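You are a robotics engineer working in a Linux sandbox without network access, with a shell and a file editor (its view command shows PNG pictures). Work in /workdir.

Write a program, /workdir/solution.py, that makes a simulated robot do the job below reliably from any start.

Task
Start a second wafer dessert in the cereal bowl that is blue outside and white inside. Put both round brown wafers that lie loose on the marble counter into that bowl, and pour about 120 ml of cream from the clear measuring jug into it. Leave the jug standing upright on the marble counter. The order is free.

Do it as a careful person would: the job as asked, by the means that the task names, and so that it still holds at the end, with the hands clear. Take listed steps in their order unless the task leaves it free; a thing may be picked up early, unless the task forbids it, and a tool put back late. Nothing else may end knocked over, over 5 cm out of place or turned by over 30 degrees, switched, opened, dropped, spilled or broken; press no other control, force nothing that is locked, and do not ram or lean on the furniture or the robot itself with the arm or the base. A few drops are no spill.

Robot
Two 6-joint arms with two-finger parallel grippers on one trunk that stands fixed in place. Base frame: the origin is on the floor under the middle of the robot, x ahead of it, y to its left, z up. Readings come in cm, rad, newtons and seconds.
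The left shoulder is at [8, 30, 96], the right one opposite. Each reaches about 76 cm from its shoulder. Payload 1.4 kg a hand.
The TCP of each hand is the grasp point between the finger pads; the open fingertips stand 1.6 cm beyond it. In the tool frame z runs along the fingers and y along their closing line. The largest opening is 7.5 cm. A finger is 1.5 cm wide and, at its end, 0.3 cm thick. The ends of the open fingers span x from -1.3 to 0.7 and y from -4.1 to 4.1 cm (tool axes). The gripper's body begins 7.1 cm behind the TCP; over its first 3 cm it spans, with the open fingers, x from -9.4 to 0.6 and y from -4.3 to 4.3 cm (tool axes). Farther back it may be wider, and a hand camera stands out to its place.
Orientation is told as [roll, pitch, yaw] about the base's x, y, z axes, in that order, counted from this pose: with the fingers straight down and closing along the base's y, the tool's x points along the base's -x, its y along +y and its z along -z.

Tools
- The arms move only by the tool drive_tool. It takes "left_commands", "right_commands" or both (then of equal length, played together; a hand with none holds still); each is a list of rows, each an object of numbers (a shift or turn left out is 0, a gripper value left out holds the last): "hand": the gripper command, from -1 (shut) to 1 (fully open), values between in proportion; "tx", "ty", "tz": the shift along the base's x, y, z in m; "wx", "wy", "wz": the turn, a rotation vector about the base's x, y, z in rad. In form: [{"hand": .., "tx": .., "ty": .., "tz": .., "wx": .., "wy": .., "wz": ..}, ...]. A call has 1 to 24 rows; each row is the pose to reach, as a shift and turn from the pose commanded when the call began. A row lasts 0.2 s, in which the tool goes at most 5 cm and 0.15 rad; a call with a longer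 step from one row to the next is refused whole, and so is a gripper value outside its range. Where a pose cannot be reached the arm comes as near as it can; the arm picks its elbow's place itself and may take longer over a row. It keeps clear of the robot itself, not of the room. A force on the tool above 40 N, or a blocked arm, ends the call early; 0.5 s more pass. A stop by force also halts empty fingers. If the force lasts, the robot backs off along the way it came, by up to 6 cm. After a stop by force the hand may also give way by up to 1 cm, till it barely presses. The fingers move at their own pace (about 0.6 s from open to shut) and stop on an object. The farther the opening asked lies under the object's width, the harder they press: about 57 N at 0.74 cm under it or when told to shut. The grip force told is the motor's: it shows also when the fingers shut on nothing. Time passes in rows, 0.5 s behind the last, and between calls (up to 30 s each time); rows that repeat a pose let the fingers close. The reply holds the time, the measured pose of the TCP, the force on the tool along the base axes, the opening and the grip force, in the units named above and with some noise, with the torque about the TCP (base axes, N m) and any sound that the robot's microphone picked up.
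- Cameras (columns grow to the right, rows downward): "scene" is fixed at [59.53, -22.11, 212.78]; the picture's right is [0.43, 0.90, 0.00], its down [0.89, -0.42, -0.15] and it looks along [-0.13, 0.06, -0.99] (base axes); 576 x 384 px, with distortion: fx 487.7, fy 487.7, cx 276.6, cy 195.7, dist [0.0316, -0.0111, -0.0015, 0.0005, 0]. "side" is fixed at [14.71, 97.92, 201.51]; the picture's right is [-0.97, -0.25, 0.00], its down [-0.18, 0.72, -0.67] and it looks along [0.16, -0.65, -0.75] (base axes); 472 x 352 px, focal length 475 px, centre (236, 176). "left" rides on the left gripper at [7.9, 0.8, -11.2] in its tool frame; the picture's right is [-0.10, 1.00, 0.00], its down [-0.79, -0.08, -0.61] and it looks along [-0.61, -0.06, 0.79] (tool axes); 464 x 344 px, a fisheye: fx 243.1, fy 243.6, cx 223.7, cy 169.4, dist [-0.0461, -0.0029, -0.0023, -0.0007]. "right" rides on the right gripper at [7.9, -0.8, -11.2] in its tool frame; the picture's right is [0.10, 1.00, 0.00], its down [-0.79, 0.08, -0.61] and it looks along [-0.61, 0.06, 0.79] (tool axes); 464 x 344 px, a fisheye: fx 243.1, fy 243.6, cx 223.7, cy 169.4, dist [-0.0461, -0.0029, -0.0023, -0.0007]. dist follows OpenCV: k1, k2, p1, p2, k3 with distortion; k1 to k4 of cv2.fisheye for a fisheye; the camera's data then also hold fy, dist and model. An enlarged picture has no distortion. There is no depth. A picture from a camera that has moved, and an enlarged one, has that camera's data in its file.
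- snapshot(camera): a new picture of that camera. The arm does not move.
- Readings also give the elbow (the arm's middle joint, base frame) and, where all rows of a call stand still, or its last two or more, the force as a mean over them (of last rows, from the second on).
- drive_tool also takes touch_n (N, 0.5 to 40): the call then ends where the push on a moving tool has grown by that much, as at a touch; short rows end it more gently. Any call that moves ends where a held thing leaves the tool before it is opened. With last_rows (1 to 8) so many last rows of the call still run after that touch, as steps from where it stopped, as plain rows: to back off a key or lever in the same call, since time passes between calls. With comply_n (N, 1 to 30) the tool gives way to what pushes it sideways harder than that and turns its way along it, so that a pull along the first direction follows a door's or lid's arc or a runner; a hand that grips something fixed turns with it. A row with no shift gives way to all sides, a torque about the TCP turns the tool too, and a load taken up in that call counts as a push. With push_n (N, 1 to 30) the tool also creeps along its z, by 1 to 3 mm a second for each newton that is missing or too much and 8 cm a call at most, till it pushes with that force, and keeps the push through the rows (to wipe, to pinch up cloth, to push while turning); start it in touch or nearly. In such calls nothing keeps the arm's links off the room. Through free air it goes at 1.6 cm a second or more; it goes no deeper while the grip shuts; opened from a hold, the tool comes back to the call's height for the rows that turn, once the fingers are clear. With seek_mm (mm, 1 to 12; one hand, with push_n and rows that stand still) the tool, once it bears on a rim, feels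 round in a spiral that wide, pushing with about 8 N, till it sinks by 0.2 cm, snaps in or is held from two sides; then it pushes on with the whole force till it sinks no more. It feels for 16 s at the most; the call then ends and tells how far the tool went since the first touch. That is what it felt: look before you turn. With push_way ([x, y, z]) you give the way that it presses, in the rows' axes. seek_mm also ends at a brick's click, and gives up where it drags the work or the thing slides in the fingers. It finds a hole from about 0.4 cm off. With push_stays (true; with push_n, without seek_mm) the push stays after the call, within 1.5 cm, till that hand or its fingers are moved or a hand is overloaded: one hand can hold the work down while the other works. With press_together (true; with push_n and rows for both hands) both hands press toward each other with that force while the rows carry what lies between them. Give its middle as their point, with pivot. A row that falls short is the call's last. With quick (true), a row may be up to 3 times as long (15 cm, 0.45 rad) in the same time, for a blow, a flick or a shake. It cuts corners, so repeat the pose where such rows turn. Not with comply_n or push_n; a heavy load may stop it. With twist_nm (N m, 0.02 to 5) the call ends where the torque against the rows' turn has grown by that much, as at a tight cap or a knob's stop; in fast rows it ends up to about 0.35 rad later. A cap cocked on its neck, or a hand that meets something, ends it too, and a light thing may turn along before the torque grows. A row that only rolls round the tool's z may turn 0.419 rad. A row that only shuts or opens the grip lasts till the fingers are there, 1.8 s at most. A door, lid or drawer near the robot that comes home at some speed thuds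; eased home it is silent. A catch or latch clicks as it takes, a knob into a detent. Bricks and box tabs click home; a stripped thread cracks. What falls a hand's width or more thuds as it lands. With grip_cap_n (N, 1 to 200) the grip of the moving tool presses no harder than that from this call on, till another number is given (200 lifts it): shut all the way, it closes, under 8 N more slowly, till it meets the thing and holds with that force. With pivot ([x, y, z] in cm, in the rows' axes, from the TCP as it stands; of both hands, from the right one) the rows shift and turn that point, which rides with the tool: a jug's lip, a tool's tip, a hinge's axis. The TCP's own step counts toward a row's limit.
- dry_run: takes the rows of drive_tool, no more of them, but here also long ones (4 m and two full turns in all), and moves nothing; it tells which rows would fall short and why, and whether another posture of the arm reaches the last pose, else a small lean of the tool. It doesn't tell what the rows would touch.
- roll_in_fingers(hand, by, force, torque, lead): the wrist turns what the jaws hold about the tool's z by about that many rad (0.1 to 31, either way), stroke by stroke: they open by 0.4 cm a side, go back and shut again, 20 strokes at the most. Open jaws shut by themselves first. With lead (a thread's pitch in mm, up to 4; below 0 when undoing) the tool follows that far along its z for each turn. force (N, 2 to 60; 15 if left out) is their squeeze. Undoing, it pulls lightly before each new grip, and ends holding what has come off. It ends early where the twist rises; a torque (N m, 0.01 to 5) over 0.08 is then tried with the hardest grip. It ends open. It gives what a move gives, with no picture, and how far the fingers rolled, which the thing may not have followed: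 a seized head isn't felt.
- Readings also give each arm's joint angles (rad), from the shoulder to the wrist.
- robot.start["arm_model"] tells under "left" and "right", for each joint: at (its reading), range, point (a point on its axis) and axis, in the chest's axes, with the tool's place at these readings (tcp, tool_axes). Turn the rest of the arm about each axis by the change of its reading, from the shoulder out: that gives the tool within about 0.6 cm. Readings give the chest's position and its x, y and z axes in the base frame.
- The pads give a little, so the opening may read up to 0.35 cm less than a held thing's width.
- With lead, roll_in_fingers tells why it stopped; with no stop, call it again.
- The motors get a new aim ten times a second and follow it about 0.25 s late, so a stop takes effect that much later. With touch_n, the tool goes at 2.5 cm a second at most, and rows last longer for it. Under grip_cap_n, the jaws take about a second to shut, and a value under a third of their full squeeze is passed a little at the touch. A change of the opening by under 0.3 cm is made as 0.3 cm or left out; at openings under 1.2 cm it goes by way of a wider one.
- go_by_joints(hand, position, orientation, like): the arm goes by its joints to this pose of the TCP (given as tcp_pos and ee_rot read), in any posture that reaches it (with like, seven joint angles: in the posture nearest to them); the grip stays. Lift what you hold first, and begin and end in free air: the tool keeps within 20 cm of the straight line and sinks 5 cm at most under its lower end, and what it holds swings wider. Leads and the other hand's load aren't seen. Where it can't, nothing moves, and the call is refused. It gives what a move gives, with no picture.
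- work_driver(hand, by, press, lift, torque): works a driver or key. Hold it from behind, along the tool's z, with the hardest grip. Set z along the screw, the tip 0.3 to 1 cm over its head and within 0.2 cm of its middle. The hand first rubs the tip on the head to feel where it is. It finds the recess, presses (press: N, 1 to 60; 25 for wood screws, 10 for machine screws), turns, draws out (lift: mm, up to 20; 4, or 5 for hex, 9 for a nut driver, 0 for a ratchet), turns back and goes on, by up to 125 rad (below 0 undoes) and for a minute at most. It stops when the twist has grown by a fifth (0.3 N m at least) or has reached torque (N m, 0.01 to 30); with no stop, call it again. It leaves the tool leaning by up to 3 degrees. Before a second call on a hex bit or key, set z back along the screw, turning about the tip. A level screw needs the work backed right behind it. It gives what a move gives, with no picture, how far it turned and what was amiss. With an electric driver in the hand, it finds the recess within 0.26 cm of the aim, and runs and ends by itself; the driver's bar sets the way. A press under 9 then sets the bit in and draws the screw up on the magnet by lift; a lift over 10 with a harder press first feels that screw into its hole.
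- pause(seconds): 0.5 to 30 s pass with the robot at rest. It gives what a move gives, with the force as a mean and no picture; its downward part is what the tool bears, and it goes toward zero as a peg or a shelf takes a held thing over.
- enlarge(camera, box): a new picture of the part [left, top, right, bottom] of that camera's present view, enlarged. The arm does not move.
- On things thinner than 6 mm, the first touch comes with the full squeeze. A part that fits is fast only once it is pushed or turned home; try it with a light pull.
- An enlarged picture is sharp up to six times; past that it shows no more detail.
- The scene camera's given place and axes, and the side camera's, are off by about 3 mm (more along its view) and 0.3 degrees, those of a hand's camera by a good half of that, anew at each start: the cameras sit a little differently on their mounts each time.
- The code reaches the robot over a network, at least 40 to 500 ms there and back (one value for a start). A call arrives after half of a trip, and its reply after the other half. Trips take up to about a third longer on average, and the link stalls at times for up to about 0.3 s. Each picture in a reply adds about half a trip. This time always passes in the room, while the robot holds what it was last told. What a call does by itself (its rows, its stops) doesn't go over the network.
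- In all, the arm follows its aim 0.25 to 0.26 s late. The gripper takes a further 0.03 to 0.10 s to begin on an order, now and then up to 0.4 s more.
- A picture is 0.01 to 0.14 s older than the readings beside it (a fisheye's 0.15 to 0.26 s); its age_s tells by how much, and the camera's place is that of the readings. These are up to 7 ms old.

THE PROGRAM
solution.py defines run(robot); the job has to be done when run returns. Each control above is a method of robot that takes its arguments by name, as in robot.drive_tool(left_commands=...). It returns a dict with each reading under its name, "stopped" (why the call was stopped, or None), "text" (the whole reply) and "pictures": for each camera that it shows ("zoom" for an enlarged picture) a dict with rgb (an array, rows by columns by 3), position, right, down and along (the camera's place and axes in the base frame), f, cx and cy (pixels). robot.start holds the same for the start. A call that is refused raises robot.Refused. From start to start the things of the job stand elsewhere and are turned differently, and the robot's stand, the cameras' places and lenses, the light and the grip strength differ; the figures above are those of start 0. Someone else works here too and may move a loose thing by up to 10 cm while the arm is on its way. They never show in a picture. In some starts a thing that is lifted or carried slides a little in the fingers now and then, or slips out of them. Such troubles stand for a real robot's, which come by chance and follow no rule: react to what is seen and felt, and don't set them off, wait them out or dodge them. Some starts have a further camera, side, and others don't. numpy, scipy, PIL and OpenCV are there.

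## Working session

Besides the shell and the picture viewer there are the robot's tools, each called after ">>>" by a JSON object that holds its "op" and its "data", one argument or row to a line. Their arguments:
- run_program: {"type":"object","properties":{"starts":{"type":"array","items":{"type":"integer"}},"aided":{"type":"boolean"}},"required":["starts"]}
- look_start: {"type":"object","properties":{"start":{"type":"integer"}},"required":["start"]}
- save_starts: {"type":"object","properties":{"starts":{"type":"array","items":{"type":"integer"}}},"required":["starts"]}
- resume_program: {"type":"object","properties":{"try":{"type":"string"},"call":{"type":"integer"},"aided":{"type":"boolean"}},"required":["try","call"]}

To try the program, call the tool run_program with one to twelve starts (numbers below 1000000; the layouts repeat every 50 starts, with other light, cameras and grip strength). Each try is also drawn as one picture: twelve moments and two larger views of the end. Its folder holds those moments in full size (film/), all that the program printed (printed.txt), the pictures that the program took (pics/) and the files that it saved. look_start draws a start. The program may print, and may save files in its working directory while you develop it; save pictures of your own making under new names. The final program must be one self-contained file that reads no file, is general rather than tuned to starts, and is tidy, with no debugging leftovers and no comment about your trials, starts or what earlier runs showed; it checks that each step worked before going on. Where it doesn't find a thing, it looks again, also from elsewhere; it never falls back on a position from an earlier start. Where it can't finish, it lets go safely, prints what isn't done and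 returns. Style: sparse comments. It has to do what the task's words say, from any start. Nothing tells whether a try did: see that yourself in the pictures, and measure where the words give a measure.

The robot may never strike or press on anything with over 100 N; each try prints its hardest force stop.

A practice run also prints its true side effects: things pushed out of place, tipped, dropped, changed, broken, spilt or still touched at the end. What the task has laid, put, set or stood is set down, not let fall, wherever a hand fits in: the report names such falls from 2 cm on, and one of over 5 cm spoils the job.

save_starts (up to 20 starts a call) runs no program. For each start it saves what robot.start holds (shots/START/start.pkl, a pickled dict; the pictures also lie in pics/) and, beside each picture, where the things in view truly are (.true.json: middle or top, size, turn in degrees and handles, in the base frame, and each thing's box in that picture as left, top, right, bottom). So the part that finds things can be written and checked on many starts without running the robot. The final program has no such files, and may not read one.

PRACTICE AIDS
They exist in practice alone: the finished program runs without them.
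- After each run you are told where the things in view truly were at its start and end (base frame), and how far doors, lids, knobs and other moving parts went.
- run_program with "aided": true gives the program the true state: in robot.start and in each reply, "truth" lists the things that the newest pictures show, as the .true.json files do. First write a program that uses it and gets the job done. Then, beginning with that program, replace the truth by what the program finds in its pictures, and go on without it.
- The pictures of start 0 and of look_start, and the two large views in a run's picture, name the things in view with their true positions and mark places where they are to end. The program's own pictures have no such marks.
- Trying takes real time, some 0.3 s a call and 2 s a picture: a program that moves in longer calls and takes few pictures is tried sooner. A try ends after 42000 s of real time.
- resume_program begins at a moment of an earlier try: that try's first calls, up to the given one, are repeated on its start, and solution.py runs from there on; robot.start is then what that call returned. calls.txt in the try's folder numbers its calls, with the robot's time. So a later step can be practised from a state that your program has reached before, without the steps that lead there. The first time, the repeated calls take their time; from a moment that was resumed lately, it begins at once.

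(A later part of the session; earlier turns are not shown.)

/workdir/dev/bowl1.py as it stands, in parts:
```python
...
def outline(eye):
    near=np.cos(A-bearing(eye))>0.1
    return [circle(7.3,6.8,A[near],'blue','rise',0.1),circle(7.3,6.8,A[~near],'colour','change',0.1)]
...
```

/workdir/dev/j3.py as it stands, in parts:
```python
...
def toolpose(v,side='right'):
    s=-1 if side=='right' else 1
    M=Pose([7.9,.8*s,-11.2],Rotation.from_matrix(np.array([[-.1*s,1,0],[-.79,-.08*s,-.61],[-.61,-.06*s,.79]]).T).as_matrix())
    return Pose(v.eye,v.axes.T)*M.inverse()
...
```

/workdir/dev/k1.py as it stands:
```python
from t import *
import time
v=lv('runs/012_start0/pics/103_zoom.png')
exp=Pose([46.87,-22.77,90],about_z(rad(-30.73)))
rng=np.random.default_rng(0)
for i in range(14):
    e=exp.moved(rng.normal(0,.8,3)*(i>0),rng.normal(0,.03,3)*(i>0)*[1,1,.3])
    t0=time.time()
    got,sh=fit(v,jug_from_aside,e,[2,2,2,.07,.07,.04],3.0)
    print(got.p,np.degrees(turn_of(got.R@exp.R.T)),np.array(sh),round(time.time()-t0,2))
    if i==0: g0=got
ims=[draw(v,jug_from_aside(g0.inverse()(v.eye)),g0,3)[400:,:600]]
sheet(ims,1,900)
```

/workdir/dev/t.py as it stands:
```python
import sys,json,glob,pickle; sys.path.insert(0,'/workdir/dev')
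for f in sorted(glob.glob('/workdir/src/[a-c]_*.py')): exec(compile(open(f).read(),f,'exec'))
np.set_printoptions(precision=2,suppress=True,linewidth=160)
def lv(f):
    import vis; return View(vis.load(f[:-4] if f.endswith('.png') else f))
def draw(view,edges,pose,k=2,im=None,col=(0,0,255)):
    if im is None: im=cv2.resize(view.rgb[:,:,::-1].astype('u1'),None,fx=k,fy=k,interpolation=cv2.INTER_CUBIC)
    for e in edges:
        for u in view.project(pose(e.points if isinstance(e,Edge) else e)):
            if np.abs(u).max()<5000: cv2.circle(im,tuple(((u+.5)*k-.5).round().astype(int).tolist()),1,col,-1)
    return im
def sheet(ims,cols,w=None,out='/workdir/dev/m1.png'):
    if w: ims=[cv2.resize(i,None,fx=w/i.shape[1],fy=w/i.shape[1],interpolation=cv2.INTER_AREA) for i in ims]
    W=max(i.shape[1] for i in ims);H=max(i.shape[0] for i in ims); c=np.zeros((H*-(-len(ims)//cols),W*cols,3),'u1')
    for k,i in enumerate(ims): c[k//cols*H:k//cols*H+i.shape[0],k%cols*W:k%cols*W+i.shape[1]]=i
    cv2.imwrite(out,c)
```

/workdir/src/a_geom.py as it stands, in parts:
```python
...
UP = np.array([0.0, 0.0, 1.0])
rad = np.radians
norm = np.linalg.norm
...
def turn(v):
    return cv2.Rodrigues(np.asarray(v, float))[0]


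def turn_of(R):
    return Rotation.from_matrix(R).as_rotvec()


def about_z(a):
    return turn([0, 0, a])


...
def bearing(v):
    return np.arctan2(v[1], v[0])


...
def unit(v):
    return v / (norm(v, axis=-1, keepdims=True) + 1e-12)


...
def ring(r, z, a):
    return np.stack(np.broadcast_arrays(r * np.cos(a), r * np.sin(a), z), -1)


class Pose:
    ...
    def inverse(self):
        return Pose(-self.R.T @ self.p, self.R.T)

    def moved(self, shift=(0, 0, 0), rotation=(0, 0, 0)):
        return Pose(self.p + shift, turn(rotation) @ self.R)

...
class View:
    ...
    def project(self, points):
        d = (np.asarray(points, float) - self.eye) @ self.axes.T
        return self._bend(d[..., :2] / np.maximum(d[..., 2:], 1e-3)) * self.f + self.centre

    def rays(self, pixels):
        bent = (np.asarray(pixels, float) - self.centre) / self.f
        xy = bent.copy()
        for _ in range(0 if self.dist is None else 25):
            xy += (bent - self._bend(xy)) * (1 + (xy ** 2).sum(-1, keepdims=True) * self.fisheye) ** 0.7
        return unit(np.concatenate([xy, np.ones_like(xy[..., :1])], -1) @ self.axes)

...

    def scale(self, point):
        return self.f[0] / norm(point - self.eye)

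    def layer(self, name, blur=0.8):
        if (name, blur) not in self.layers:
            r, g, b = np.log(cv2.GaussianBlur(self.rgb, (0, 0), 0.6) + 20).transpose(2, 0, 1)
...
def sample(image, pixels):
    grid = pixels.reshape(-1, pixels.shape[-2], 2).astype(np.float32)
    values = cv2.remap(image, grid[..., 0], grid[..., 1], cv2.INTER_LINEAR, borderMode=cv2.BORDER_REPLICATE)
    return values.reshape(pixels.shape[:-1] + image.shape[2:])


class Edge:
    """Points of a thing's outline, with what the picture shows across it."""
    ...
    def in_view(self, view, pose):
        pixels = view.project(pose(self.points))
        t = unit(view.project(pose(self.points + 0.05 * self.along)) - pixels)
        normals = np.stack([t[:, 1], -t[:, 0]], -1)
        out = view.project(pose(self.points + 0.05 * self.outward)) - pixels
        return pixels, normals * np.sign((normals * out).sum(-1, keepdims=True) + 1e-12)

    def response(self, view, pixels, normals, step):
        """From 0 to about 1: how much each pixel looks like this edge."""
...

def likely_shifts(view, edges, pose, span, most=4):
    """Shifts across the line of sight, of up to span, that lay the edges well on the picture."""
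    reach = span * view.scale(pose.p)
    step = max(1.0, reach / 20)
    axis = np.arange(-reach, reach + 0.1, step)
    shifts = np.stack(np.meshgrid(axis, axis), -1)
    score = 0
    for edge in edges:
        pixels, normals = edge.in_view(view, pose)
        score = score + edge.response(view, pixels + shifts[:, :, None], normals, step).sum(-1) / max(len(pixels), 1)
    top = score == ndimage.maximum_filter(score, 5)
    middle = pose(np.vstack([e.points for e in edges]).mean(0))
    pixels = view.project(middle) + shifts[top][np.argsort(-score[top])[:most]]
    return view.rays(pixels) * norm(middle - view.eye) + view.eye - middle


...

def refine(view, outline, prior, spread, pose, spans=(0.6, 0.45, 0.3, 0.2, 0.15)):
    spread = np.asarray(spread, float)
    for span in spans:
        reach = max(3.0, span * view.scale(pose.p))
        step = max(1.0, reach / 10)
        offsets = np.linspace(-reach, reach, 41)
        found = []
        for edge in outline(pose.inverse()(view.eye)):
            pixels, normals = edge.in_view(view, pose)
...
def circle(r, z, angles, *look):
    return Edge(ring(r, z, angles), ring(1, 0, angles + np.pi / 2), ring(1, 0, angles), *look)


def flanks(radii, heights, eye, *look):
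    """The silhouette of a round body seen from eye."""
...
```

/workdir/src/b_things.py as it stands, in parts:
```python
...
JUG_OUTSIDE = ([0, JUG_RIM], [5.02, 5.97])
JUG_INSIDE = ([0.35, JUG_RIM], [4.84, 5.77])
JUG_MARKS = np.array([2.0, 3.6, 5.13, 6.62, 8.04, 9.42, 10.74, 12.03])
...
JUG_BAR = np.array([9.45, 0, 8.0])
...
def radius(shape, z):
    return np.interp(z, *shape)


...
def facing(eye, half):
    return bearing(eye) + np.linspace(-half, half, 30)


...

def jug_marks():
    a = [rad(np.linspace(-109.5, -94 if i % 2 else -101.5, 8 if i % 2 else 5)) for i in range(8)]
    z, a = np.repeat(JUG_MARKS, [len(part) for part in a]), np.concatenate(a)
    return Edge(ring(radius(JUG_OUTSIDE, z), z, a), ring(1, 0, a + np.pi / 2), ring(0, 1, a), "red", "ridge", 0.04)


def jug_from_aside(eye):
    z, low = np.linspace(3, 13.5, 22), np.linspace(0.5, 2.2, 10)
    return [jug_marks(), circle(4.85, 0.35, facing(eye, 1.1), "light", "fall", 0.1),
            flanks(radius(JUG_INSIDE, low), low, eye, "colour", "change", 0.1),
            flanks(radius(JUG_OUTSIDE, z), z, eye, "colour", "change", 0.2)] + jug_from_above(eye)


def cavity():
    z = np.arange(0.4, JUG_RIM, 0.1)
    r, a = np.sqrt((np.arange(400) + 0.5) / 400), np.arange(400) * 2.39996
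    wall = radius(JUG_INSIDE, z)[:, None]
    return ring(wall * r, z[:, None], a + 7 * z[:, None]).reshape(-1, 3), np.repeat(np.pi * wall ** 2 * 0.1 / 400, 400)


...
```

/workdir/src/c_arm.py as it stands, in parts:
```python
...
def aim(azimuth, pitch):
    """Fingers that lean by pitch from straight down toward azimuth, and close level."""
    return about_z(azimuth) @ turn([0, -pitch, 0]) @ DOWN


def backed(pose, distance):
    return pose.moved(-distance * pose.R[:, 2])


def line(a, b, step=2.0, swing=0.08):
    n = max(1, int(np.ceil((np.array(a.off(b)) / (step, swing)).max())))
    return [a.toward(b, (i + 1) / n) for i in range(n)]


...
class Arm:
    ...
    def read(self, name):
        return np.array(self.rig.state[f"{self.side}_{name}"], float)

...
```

View /workdir/dev/m1.png

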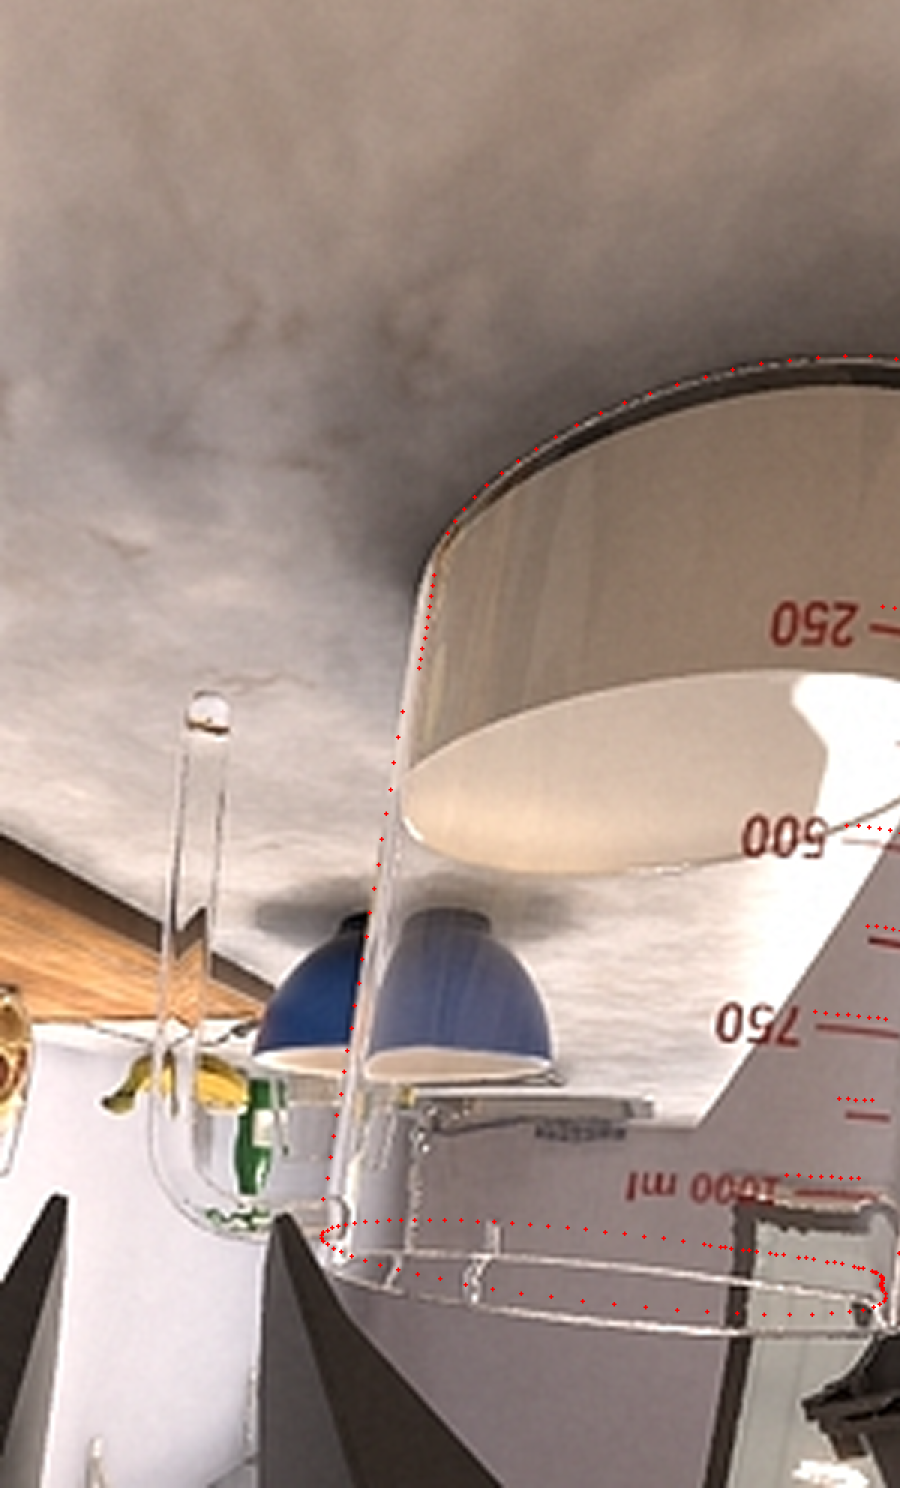

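```bash
cd /workdir; cat > dev/k2.py <<'E'
from t import *
v=lv('runs/012_start0/pics/103_zoom.png')
exp=Pose([46.87,-22.77,90],about_z(rad(-30.73)))
g=Pose([46.25,-23.26,89.18],turn(rad([-3.31,.23,-.2]))@exp.R)
g,sh=refine(v,jug_from_aside,exp,[2,2,2,.07,.07,.04],g,(.2,.15)); print(sh)
A,Z=np.meshgrid(np.arange(-130,-30,.2),np.arange(15,-.5,-.02))
px=v.project(g(ring(radius(JUG_OUTSIDE,Z),Z,rad(A))))
im=sample(v.rgb,px)[:,:,::-1].astype('u1').copy()
red=np.clip(sample(v.layer('red',.3),px)*500+60,0,255).astype('u1')
red=cv2.cvtColor(red,cv2.COLOR_GRAY2BGR)
for i in (im,red):
  for a in range(-130,-30,10): cv2.line(i,(int((a+130)*5),0),(int((a+130)*5),12),(0,255,0)); cv2.putText(i,str(a),(int((a+130)*5),24),0,.35,(0,255,0))
  for z in range(15): cv2.putText(i,'-'+str(z),(0,int((15-z)*50)+4),0,.4,(0,255,0))
sheet([im,red,draw(v,jug_from_aside(g.inverse()(v.eye)),g,2)[300:,:500]],3)
print(v.size,v.scale(g.p), g.inverse()(v.eye))
E
python3 dev/k2.py
```

```text
[np.float64(0.9230769230769231), np.float64(0.9666666666666667), np.float64(1.0), np.float64(0.8181818181818182), np.float64(0.3125)]
[464 464] 7.748689617363496 [ 10.59 -20.43  11.64]
```

View /workdir/dev/m1.png

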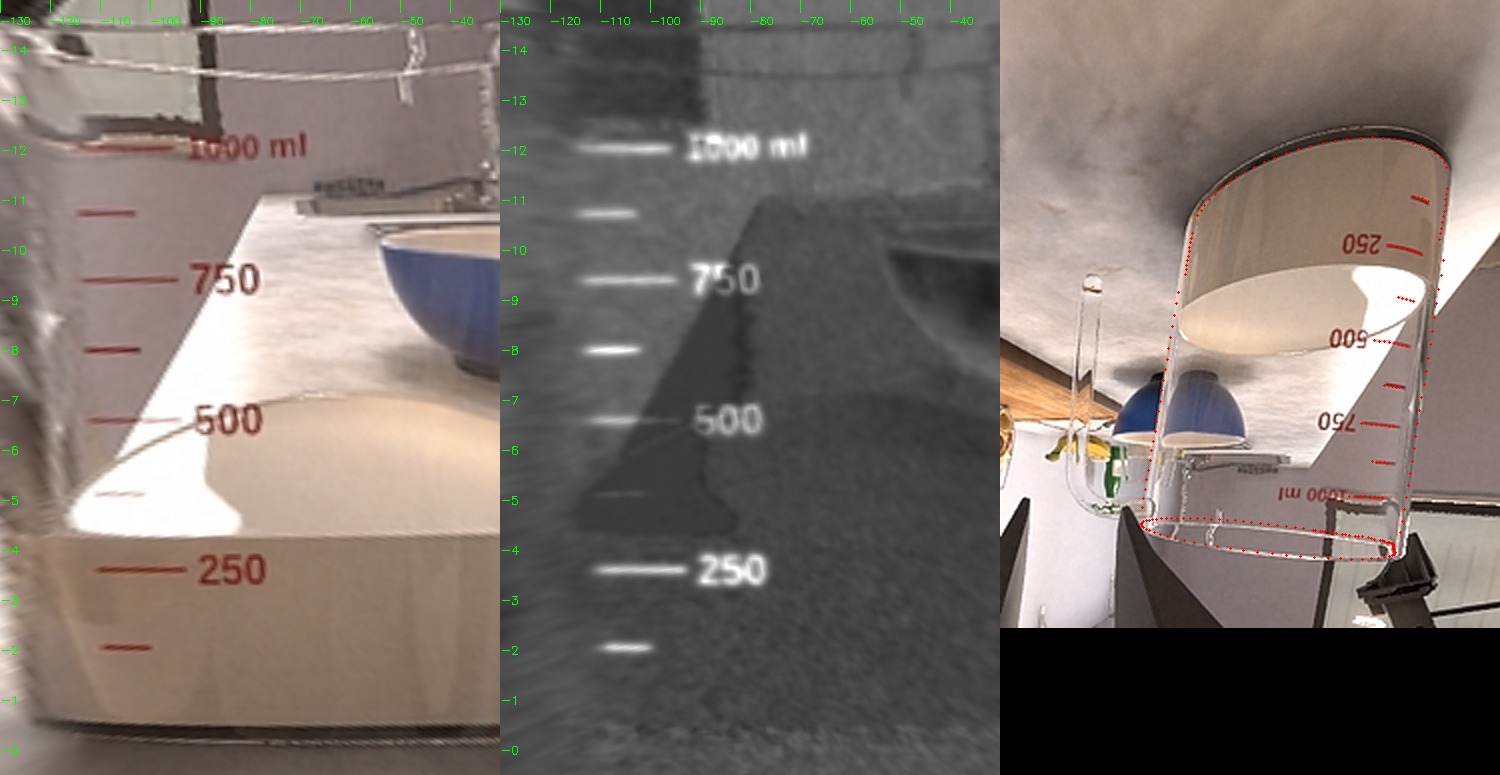

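```bash
cd /workdir; cat runs/012_start0/pics/103_zoom.json; echo; cat runs/012_start0/pics/087_zoom.json; echo; cat runs/012_start0/pics/090_right.json; echo; tail -8 runs/012_start0/calls.txt | cut -c1-250; grep -n enlarge runs/012_start0/calls.txt | cut -c1-200
```

```text
{"position": [44.83, -45.49, 102.17], "right": [-0.8747, 0.4768, -0.0873], "down": [-0.1547, -0.104, 0.9825], "along": [0.4594, 0.8729, 0.1646], "f": 199.8, "cx": 35.4, "cy": 428.2, "age_s": 0.199}
{"position": [31.74, -35.69, 108.19], "right": [-0.4113, 0.908, -0.0793], "down": [-0.0242, 0.0761, 0.9969], "along": [0.9112, 0.4119, -0.0093], "f": 184.6, "cx": 67.8, "cy": 395.8, "age_s": 0.2}
{"position": [35.75, -34.02, 104.39], "right": [-0.4045, 0.9076, -0.1126], "down": [-0.0291, 0.1104, 0.9935], "along": [0.914, 0.4052, -0.0183], "f": 243.1, "cx": 223.7, "cy": 169.4, "fy": 243.6, "dist": [-0.0461, -0.0029, -0.0023, -0.0007], "model": "fisheye", "age_s": 0.201}
78 114.3 s drive_tool
79 116.2 s drive_tool
80 117.8 s drive_tool
81 120.9 s drive_tool
82 121.0 s snapshot
83 122.2 s enlarge
84 126.2 s drive_tool
85 126.4 s enlarge
6:6 8.8 s enlarge
7:7 9.4 s enlarge
9:9 16.5 s enlarge
13:13 20.0 s enlarge
17:17 23.6 s enlarge
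21:21 27.3 s enlarge
24:24 32.8 s enlarge
26:26 36.6 s enlarge
29:29 38.7 s enlarge
39:39 59.8 s enlarge
43:43 63.5 s enlarge
48:48 68.1 s enlarge
53:53 72.7 s enlarge
56:56 77.6 s enlarge
58:58 81.8 s enlarge
61:61 83.9 s enlarge
71:71 103.2 s enlarge
83:83 122.2 s enlarge
85:85 126.4 s enlarge
```

```bash
cd /workdir; ls runs/012_start0; python3 - <<'E'
import sys; sys.path.insert(0,'dev')
from t import *
for f in sorted(glob.glob('runs/012_start0/pics/*zoom.png')):
    v=lv(f); print(f[-12:],v.size,v.f,v.centre,(-v.centre/v.f),(v.size-v.centre)/v.f)
v=lv('runs/012_start0/pics/103_zoom.png'); l=lv('runs/012_start0/pics/090_right.png'); l.eye,l.axes=v.eye,v.axes
p=np.array([46.87,-22.77,97]); m=l.project(p); h=11*l.scale(p)
box=np.r_[np.maximum(m-h,0),np.minimum(m+h,l.size)].astype(int); print(m,h,box)
for c in ((0,1),(2,1),(0,3),(2,3)):
    d=l.rays(box[list(c)])@l.axes.T; print(c,d[:2]/d[2])
E
```

```text
calls.txt
film
film.png
pics
printed.txt
solution.py
007_zoom.png [576 384] [2058.6 2058.6] [-111.8   87.3] [ 0.05 -0.04] [0.33 0.14]
008_zoom.png [576 384] [2013. 2013.] [401.7  89.5] [-0.2  -0.04] [0.09 0.15]
011_zoom.png [464 464] [755.7 755.7] [252.3 539.7] [-0.33 -0.71] [ 0.28 -0.1 ]
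015_zoom.png [464 464] [1151.5 1151.5] [235.4 474.9] [-0.2  -0.41] [ 0.2  -0.01]
020_zoom.png [464 464] [1137.2 1137.2] [233.1 408.6] [-0.2  -0.36] [0.2  0.05]
025_zoom.png [464 464] [1127.8 1127.8] [230.2 412.3] [-0.2  -0.37] [0.21 0.05]
029_zoom.png [464 464] [732.1 732.1] [230.8 269.4] [-0.32 -0.37] [0.32 0.27]
031_zoom.png [464 464] [207.6 207.6] [240. 317.] [-1.16 -1.53] [1.08 0.71]
035_zoom.png [464 464] [295.3 295.3] [236.1 350.8] [-0.8  -1.19] [0.77 0.38]
048_zoom.png [464 464] [780.8 780.8] [222.5 519.8] [-0.28 -0.67] [ 0.31 -0.07]
052_zoom.png [464 464] [1162.9 1162.9] [235.4 487.4] [-0.2  -0.42] [ 0.2  -0.02]
058_zoom.png [464 464] [1135.6 1135.6] [237.9 413.8] [-0.21 -0.36] [0.2  0.04]
064_zoom.png [464 464] [1141.9 1141.9] [233.1 411.9] [-0.2  -0.36] [0.2  0.05]
068_zoom.png [464 464] [732.1 732.1] [230.8 269.4] [-0.32 -0.37] [0.32 0.27]
070_zoom.png [464 464] [200.5 200.5] [265.7 318.3] [-1.33 -1.59] [0.99 0.73]
074_zoom.png [464 464] [293.7 293.7] [237.4 346.2] [-0.81 -1.18] [0.77 0.4 ]
087_zoom.png [464 464] [184.6 184.6] [ 67.8 395.8] [-0.37 -2.14] [2.15 0.37]
101_zoom.png [576 384] [2034.6 2034.6] [400.9  82.2] [-0.2  -0.04] [0.09 0.15]
103_zoom.png [464 464] [199.8 199.8] [ 35.4 428.2] [-0.18 -2.14] [2.15 0.18]
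[326.13  85.58] 114.32696967004082 [211   0 440 199]
(0, 1) [-0.07 -0.87]
(2, 1) [ 2.3 -1.8]
(0, 3) [-0.05  0.12]
(2, 3) [1.36 0.19]
```

```bash
cd /workdir; cat dev/j3.py | head -40; ls runs/006_start2/pics | tr '\n' ' ' | head -c 3000
```

```text
from t import *
import re
def toolpose(v,side='right'):
    s=-1 if side=='right' else 1
    M=Pose([7.9,.8*s,-11.2],Rotation.from_matrix(np.array([[-.1*s,1,0],[-.79,-.08*s,-.61],[-.61,-.06*s,.79]]).T).as_matrix())
    return Pose(v.eye,v.axes.T)*M.inverse()
if __name__=='__main__':
  v=lv('/workdir/runs/006_start2/pics/012_right'); T=toolpose(v)
  G=Pose(JUG_BAR,aim(np.pi/2,rad(60))); G=backed(G,-1)
  J0=T*G.inverse()
  J,q=fit(v,jug_from_aside,J0,[1,1,1,.07,.07,.03],search=1.5); print(J.p,J0.p,np.degrees(turn_of(J.R@J0.R.T)),q)
  K=T.inverse()*J; print(K.inverse().p)
  ims=[draw(v,jug_from_aside(J.inverse()(v.eye)),J,k=2)]
  for f,V in (('030',378),('041',220),('051',130)):
    v=lv(f'/workdir/runs/006_start2/pics/{f}_right'); J=toolpose(v)*K; up=J.R[2]
    print(np.degrees(J.lean),up,cream_volume(up,JUG_LIP@up))
    im=draw(v,[jug_marks()],J,k=2)
    ims.append(draw(v,[shore(up,cream_height(up,V))],J,im=im,col=(0,160,0)))
  sheet(ims,2)
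000_left.json 000_left.png 000_right.json 000_right.png 000_scene.json 000_scene.png 000_side.json 000_side.png 002_left.json 002_left.png 003_zoom.json 003_zoom.png 012_right.json 012_right.png 027_zoom.json 027_zoom.png 029_zoom.json 029_zoom.png 030_right.json 030_right.png 031_zoom.json 031_zoom.png 032_zoom.json 032_zoom.png 035_zoom.json 035_zoom.png 037_zoom.json 037_zoom.png 040_zoom.json 040_zoom.png 041_right.json 041_right.png 042_zoom.json 042_zoom.png 043_zoom.json 043_zoom.png 045_zoom.json 045_zoom.png 048_zoom.json 048_zoom.png 050_zoom.json 050_zoom.png 051_right.json 051_right.png 052_zoom.json 052_zoom.png 053_zoom.json 053_zoom.png 056_zoom.json 056_zoom.png 063_zoom.json 063_zoom.png 064_zoom.json 064_zoom.png 075_right.json 075_right.png 
```

```bash
cd /workdir; python3 dev/j3.py
```

```text
[ 48.73 -21.28  89.46] [ 48.31 -20.84  90.29] [-1.08  2.88  0.1 ] [np.float64(0.6730769230769231), np.float64(0.9), np.float64(0.7), np.float64(0.6818181818181818), np.float64(0.17708333333333334)]
[9.21 0.01 8.13]
60.921327471304714 [0.87 0.1  0.49] 224.29129169590604
66.82535036452126 [0.91 0.09 0.39] 120.15578339952322
72.74761988857917 [0.95 0.11 0.3 ] 44.94567456576138
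```

View /workdir/dev/m1.png

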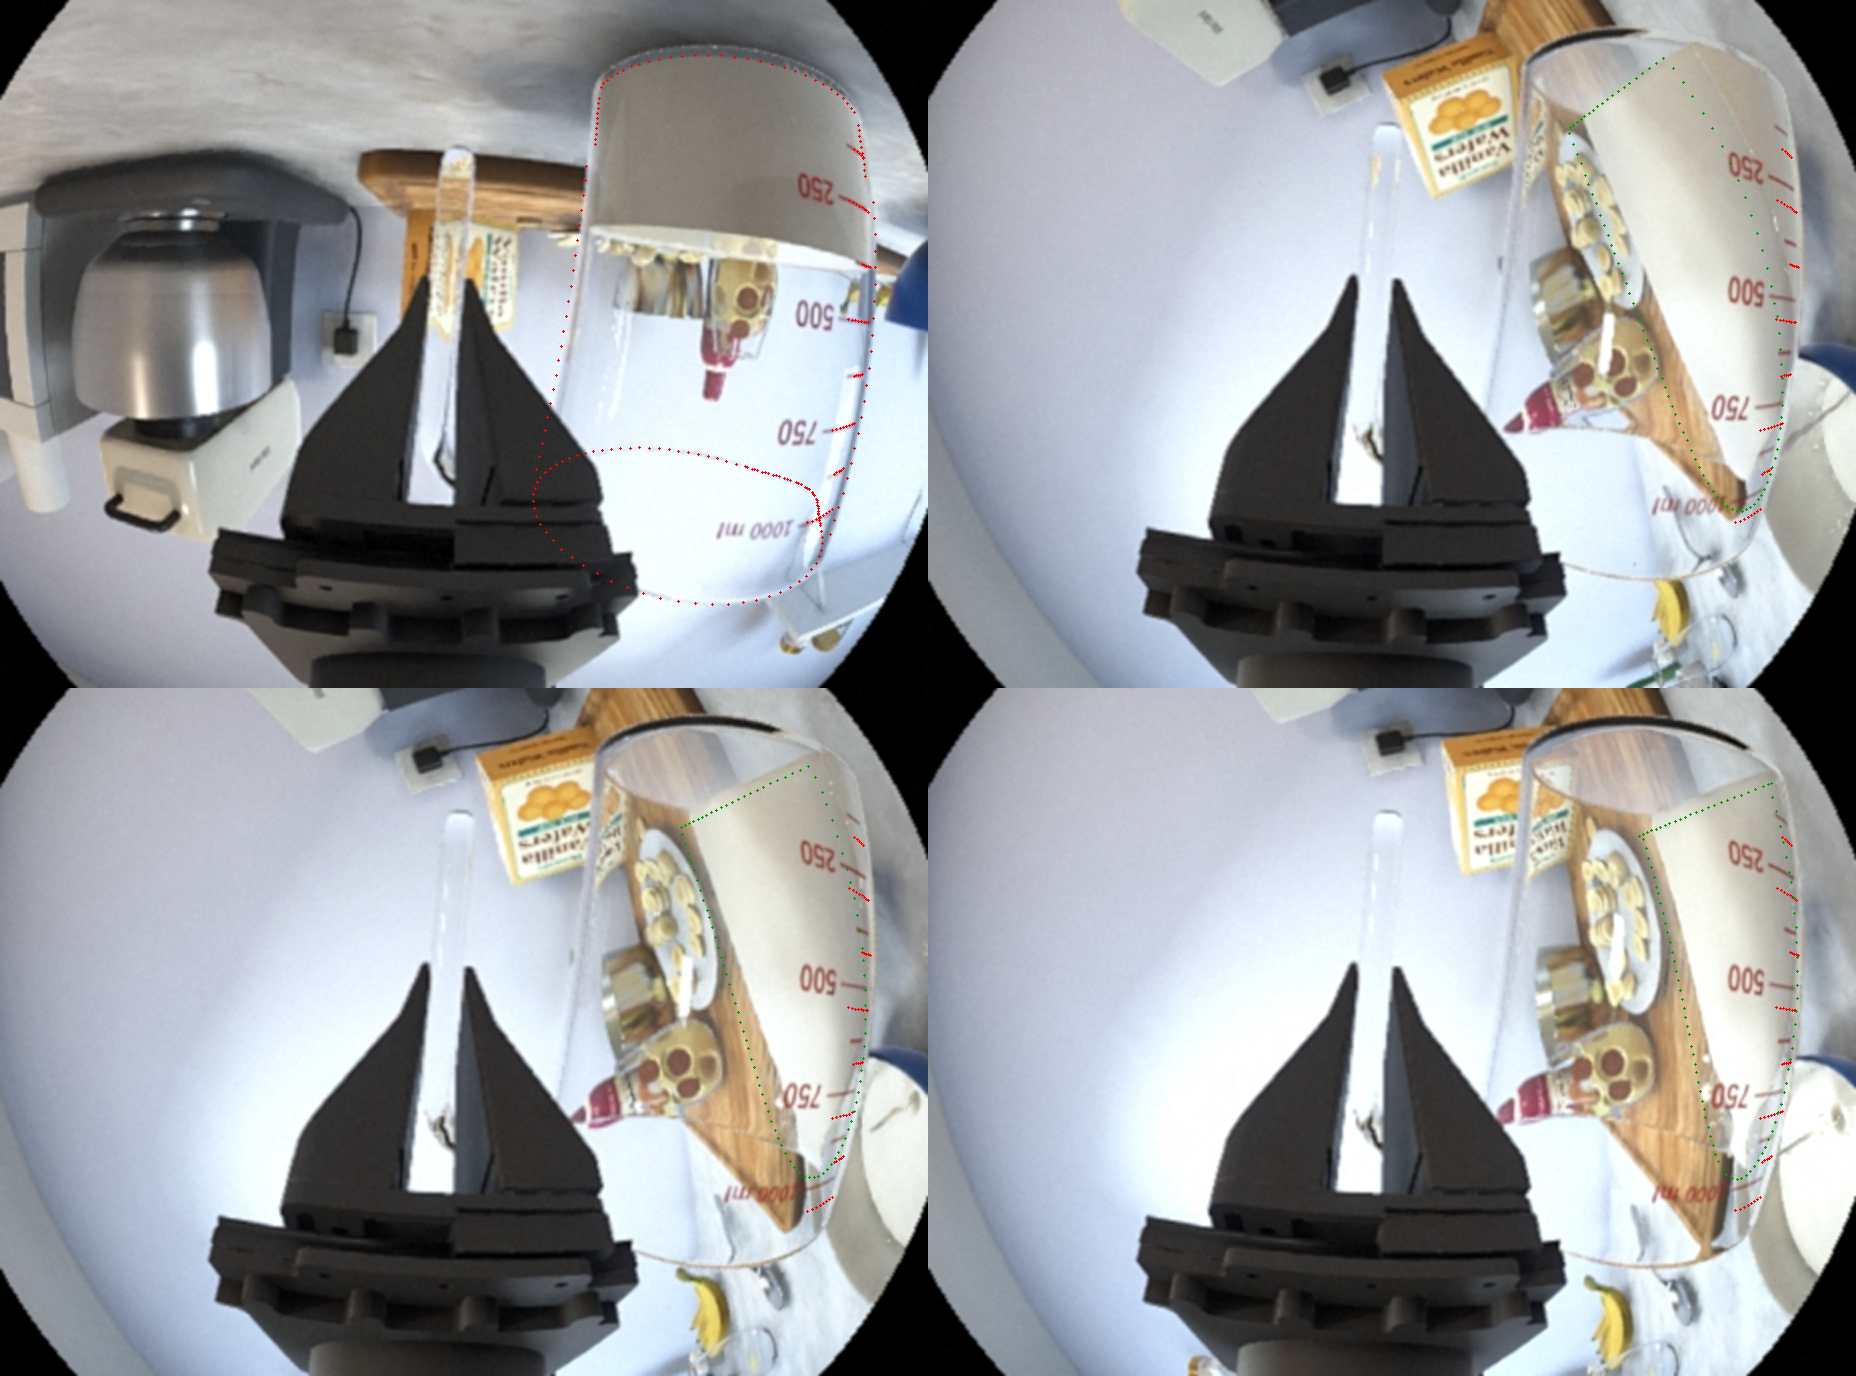

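```bash
cd /workdir; python3 - <<'E'
s=open('src/a_geom.py').read()
a=s.index('def likely_shifts'); b=s.index('def refine')
new='''def likely_poses(view, outline, pose, span, most=3):
    """Poses shifted by up to span across the line of sight, whose outlines lie well on the picture."""
    reach = span * view.scale(pose.p)
    step = max(1.0, reach / 20)
    axis = np.arange(-reach, reach + 0.1, step)
    shifts = np.stack(np.meshgrid(axis, axis), -1)
    edges, score = outline(pose.inverse()(view.eye)), 0
    for edge in edges:
        pixels, normals = edge.in_view(view, pose)
        score = score + edge.response(view, pixels + shifts[:, :, None], normals, step).sum(-1) / max(len(pixels), 1)
    top = score == ndimage.maximum_filter(score, 5)
    middle = pose(np.vstack([edge.points for edge in edges]).mean(0))
    rays = view.rays(view.project(middle) + shifts[top][np.argsort(-score[top])[:most]])
    return [pose.moved(view.eye + ray * norm(middle - view.eye) - middle) for ray in rays]


def fit(view, outline, prior, spread, search):
    """Finds a thing's outline near prior. Gives the pose and each edge's share of matched points."""
    deeper = 0.45 * min(search, spread[2]) * unit(prior.p - view.eye)
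    starts = [pose for way in ((-1, 0, 1) if norm(deeper) > 0.5 else (0,))
              for pose in likely_poses(view, outline, prior.moved(way * deeper), search)]
    return max((refine(view, outline, prior, spread, start) for start in starts), key=lambda found: sum(found[1]))


'''
s=s[:a]+new+s[b:]
s=s.replace("spans=(0.6, 0.45, 0.3, 0.2, 0.15)","spans=(0.6, 0.45, 0.45, 0.3, 0.2, 0.15)")
s=s.replace('''    def scale(self, point):
        return self.f[0] / norm(point - self.eye)
''','''    def scale(self, point):
        """Pixels per cm about point."""
        across = np.cross(unit(point - self.eye), self.axes[:2])
        return norm(self.project(point + 0.1 * unit(across)) - self.project(point), axis=1).mean() / 0.1
''')
open('src/a_geom.py','w').write(s)

s=open('src/b_things.py').read()
a=s.index('def jug_marks'); b=s.index('def cavity')
new='''def on_jug(places, outward, *look):
    """An edge on the jug's wall, from azimuths in degrees, heights, and outward ways as (round, up)."""
    (a, z), (sideways, upward) = np.transpose(places), np.transpose(outward)
    tangent = ring(1, 0, rad(a) + np.pi / 2)
    return Edge(ring(radius(JUG_OUTSIDE, z), z, rad(a)), upward[:, None] * tangent + sideways[:, None] * UP,
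                sideways[:, None] * tangent + upward[:, None] * UP, *look)


def jug_scale():
    """The red marks, the upper and lower edges of their numbers, and the ends of both."""
    marks, numbers, ends = [], [], []
    for i, z in enumerate(JUG_MARKS):
        last = LABEL[2] if i % 2 else LABEL[1]
        marks += [((a, z), (0, 1)) for a in np.arange(LABEL[0] + 1.5, last - 1, 2.5)]
        ends += [((LABEL[0], z), (-1, 0)), ((last, z), (1, 0))]
        if i % 2:
            last = LABEL[5] if i == 7 else LABEL[4]
            numbers += [((a, z + way * DIGIT * (0.85 if i == 7 else 1)), (0, way)) for a in np.linspace(LABEL[3] + 2, LABEL[4] - 2, 5) for way in (-1, 1)]
            ends += [((last, z + dz), (1, 0)) for dz in (-0.12, -0.04, 0.04, 0.12)]
    return [on_jug(*zip(*marks), "red", "ridge", 0.04), on_jug(*zip(*numbers), "red", "fall", 0.08),
            on_jug(*zip(*ends), "red", "fall", 0.08)]


LABEL = [-110.5, -100.5, -93.3, -90.5, -77, -67]
DIGIT = 0.3


def jug_from_aside(eye):
    z, low = np.linspace(3, 13.5, 10), np.linspace(0.5, 2.2, 8)
    return jug_scale() + [circle(4.85, 0.35, facing(eye, 1.1), "light", "fall", 0.1),
                          flanks(radius(JUG_INSIDE, low), low, eye, "colour", "change", 0.1),
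                          flanks(radius(JUG_OUTSIDE, z), z, eye, "colour", "change", 0.2)]


'''
s=s[:a]+new+s[b:]
open('src/b_things.py','w').write(s)
E
cat > dev/k2.py <<'E'
from t import *
from j3 import toolpose
def unwrap(v,g,a0=-130,a1=-50,lay=False):
    A,Z=np.meshgrid(np.arange(a0,a1,.2),np.arange(15,-.5,-.02))
    px=v.project(g(ring(radius(JUG_OUTSIDE,Z),Z,rad(A))))
    i=sample(v.rgb,px)[:,:,::-1].astype('u1').copy()
    for a in range(a0,a1,10): cv2.line(i,(int((a-a0)*5),0),(int((a-a0)*5),12),(0,255,0)); cv2.putText(i,str(a),(int((a-a0)*5),24),0,.35,(0,255,0))
    for e in jug_scale():
        for p in e.points: cv2.circle(i,(int(round((np.degrees(bearing(p))-a0)*5)),int(round((15-p[2])*50))),1,(255,0,0),-1)
    return i
if __name__=='__main__':
  v=lv('runs/012_start0/pics/103_zoom.png')
  exp=Pose([46.87,-22.77,90],about_z(rad(-30.73)))
  g,sh=fit(v,jug_from_aside,exp,[2,2,2,.07,.07,.04],3); print(g.p,np.degrees(turn_of(g.R@exp.R.T)),np.array(sh))
  ims=[unwrap(v,g)]
  G=backed(Pose(JUG_BAR,aim(np.pi/2,rad(60))),-1)
  for f in ('012','030','051'):
    v=lv(f'/workdir/runs/006_start2/pics/{f}_right'); T=toolpose(v); J0=T*G.inverse()
    g,sh=fit(v,jug_from_aside,J0,[1,1,1,.07,.07,.07],1.5); print((g.inverse()*T).p,np.degrees(turn_of(J0.R.T@g.R)),np.array(sh))
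    ims.append(unwrap(v,g))
  sheet(ims,4)
E
sed -i 's/jug_marks()/jug_scale()[0]/' dev/j3.py; python3 dev/k2.py; python3 dev/k1.py
```

```text
[ 46.32 -23.36  89.24] [-3.52 -0.77 -0.35] [1.   0.97 0.91 0.93 1.   0.75]
[ 9.24 -0.29  8.08] [-3.19 -1.65  1.85] [0.69 0.68 0.38 0.93 0.81 0.65]
[ 9.45 -0.11  8.73] [-5.66 -2.58 -0.22] [0.5  0.57 0.19 0.6  1.   0.55]
[ 9.18 -0.51  8.55] [-4.15 -2.7   2.56] [0.94 0.95 0.72 0.77 1.   0.45]
[ 46.32 -23.36  89.24] [-3.52 -0.77 -0.35] [1.   0.97 0.91 0.93 1.   0.75] 0.23
[ 46.32 -23.36  89.24] [-3.62 -0.78 -0.36] [1.   0.97 0.91 0.93 1.   0.7 ] 0.21
[ 46.32 -23.35  89.23] [-3.59 -0.73 -0.4 ] [1.   0.97 0.91 0.93 1.   0.75] 0.22
[ 46.32 -23.36  89.26] [-3.36 -0.77 -0.3 ] [1.   0.97 0.91 0.93 1.   0.65] 0.2
[ 46.32 -23.35  89.23] [-3.62 -0.75 -0.36] [1.   0.97 0.91 0.93 1.   0.7 ] 0.2
[ 46.32 -23.36  89.25] [-3.46 -0.76 -0.32] [1.   0.97 0.91 0.93 1.   0.75] 0.2
[ 46.32 -23.36  89.26] [-3.37 -0.79 -0.25] [1.   0.97 0.91 0.93 1.   0.65] 0.2
[ 46.32 -23.35  89.24] [-3.51 -0.75 -0.31] [1.   0.97 0.91 0.93 1.   0.75] 0.2
[ 46.28 -23.38  89.3 ] [-3.02 -0.69 -0.07] [0.92 0.93 0.88 0.97 1.   0.55] 0.21
[ 46.32 -23.36  89.25] [-3.48 -0.76 -0.35] [1.   0.97 0.91 0.93 1.   0.75] 0.2
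[ 46.32 -23.35  89.24] [-3.53 -0.75 -0.38] [1.   0.97 0.91 0.93 1.   0.7 ] 0.2
[ 46.32 -23.35  89.23] [-3.66 -0.74 -0.39] [1.   0.97 0.91 0.93 1.   0.75] 0.2
[ 46.32 -23.36  89.24] [-3.55 -0.79 -0.31] [1.   0.97 0.91 0.93 1.   0.7 ] 0.2
[ 46.32 -23.35  89.23] [-3.59 -0.72 -0.46] [1.   0.97 0.91 0.93 1.   0.7 ] 0.2
```

```bash
cd /workdir; python3 dev/k2.py >/dev/null
```

```text
(no output)
```

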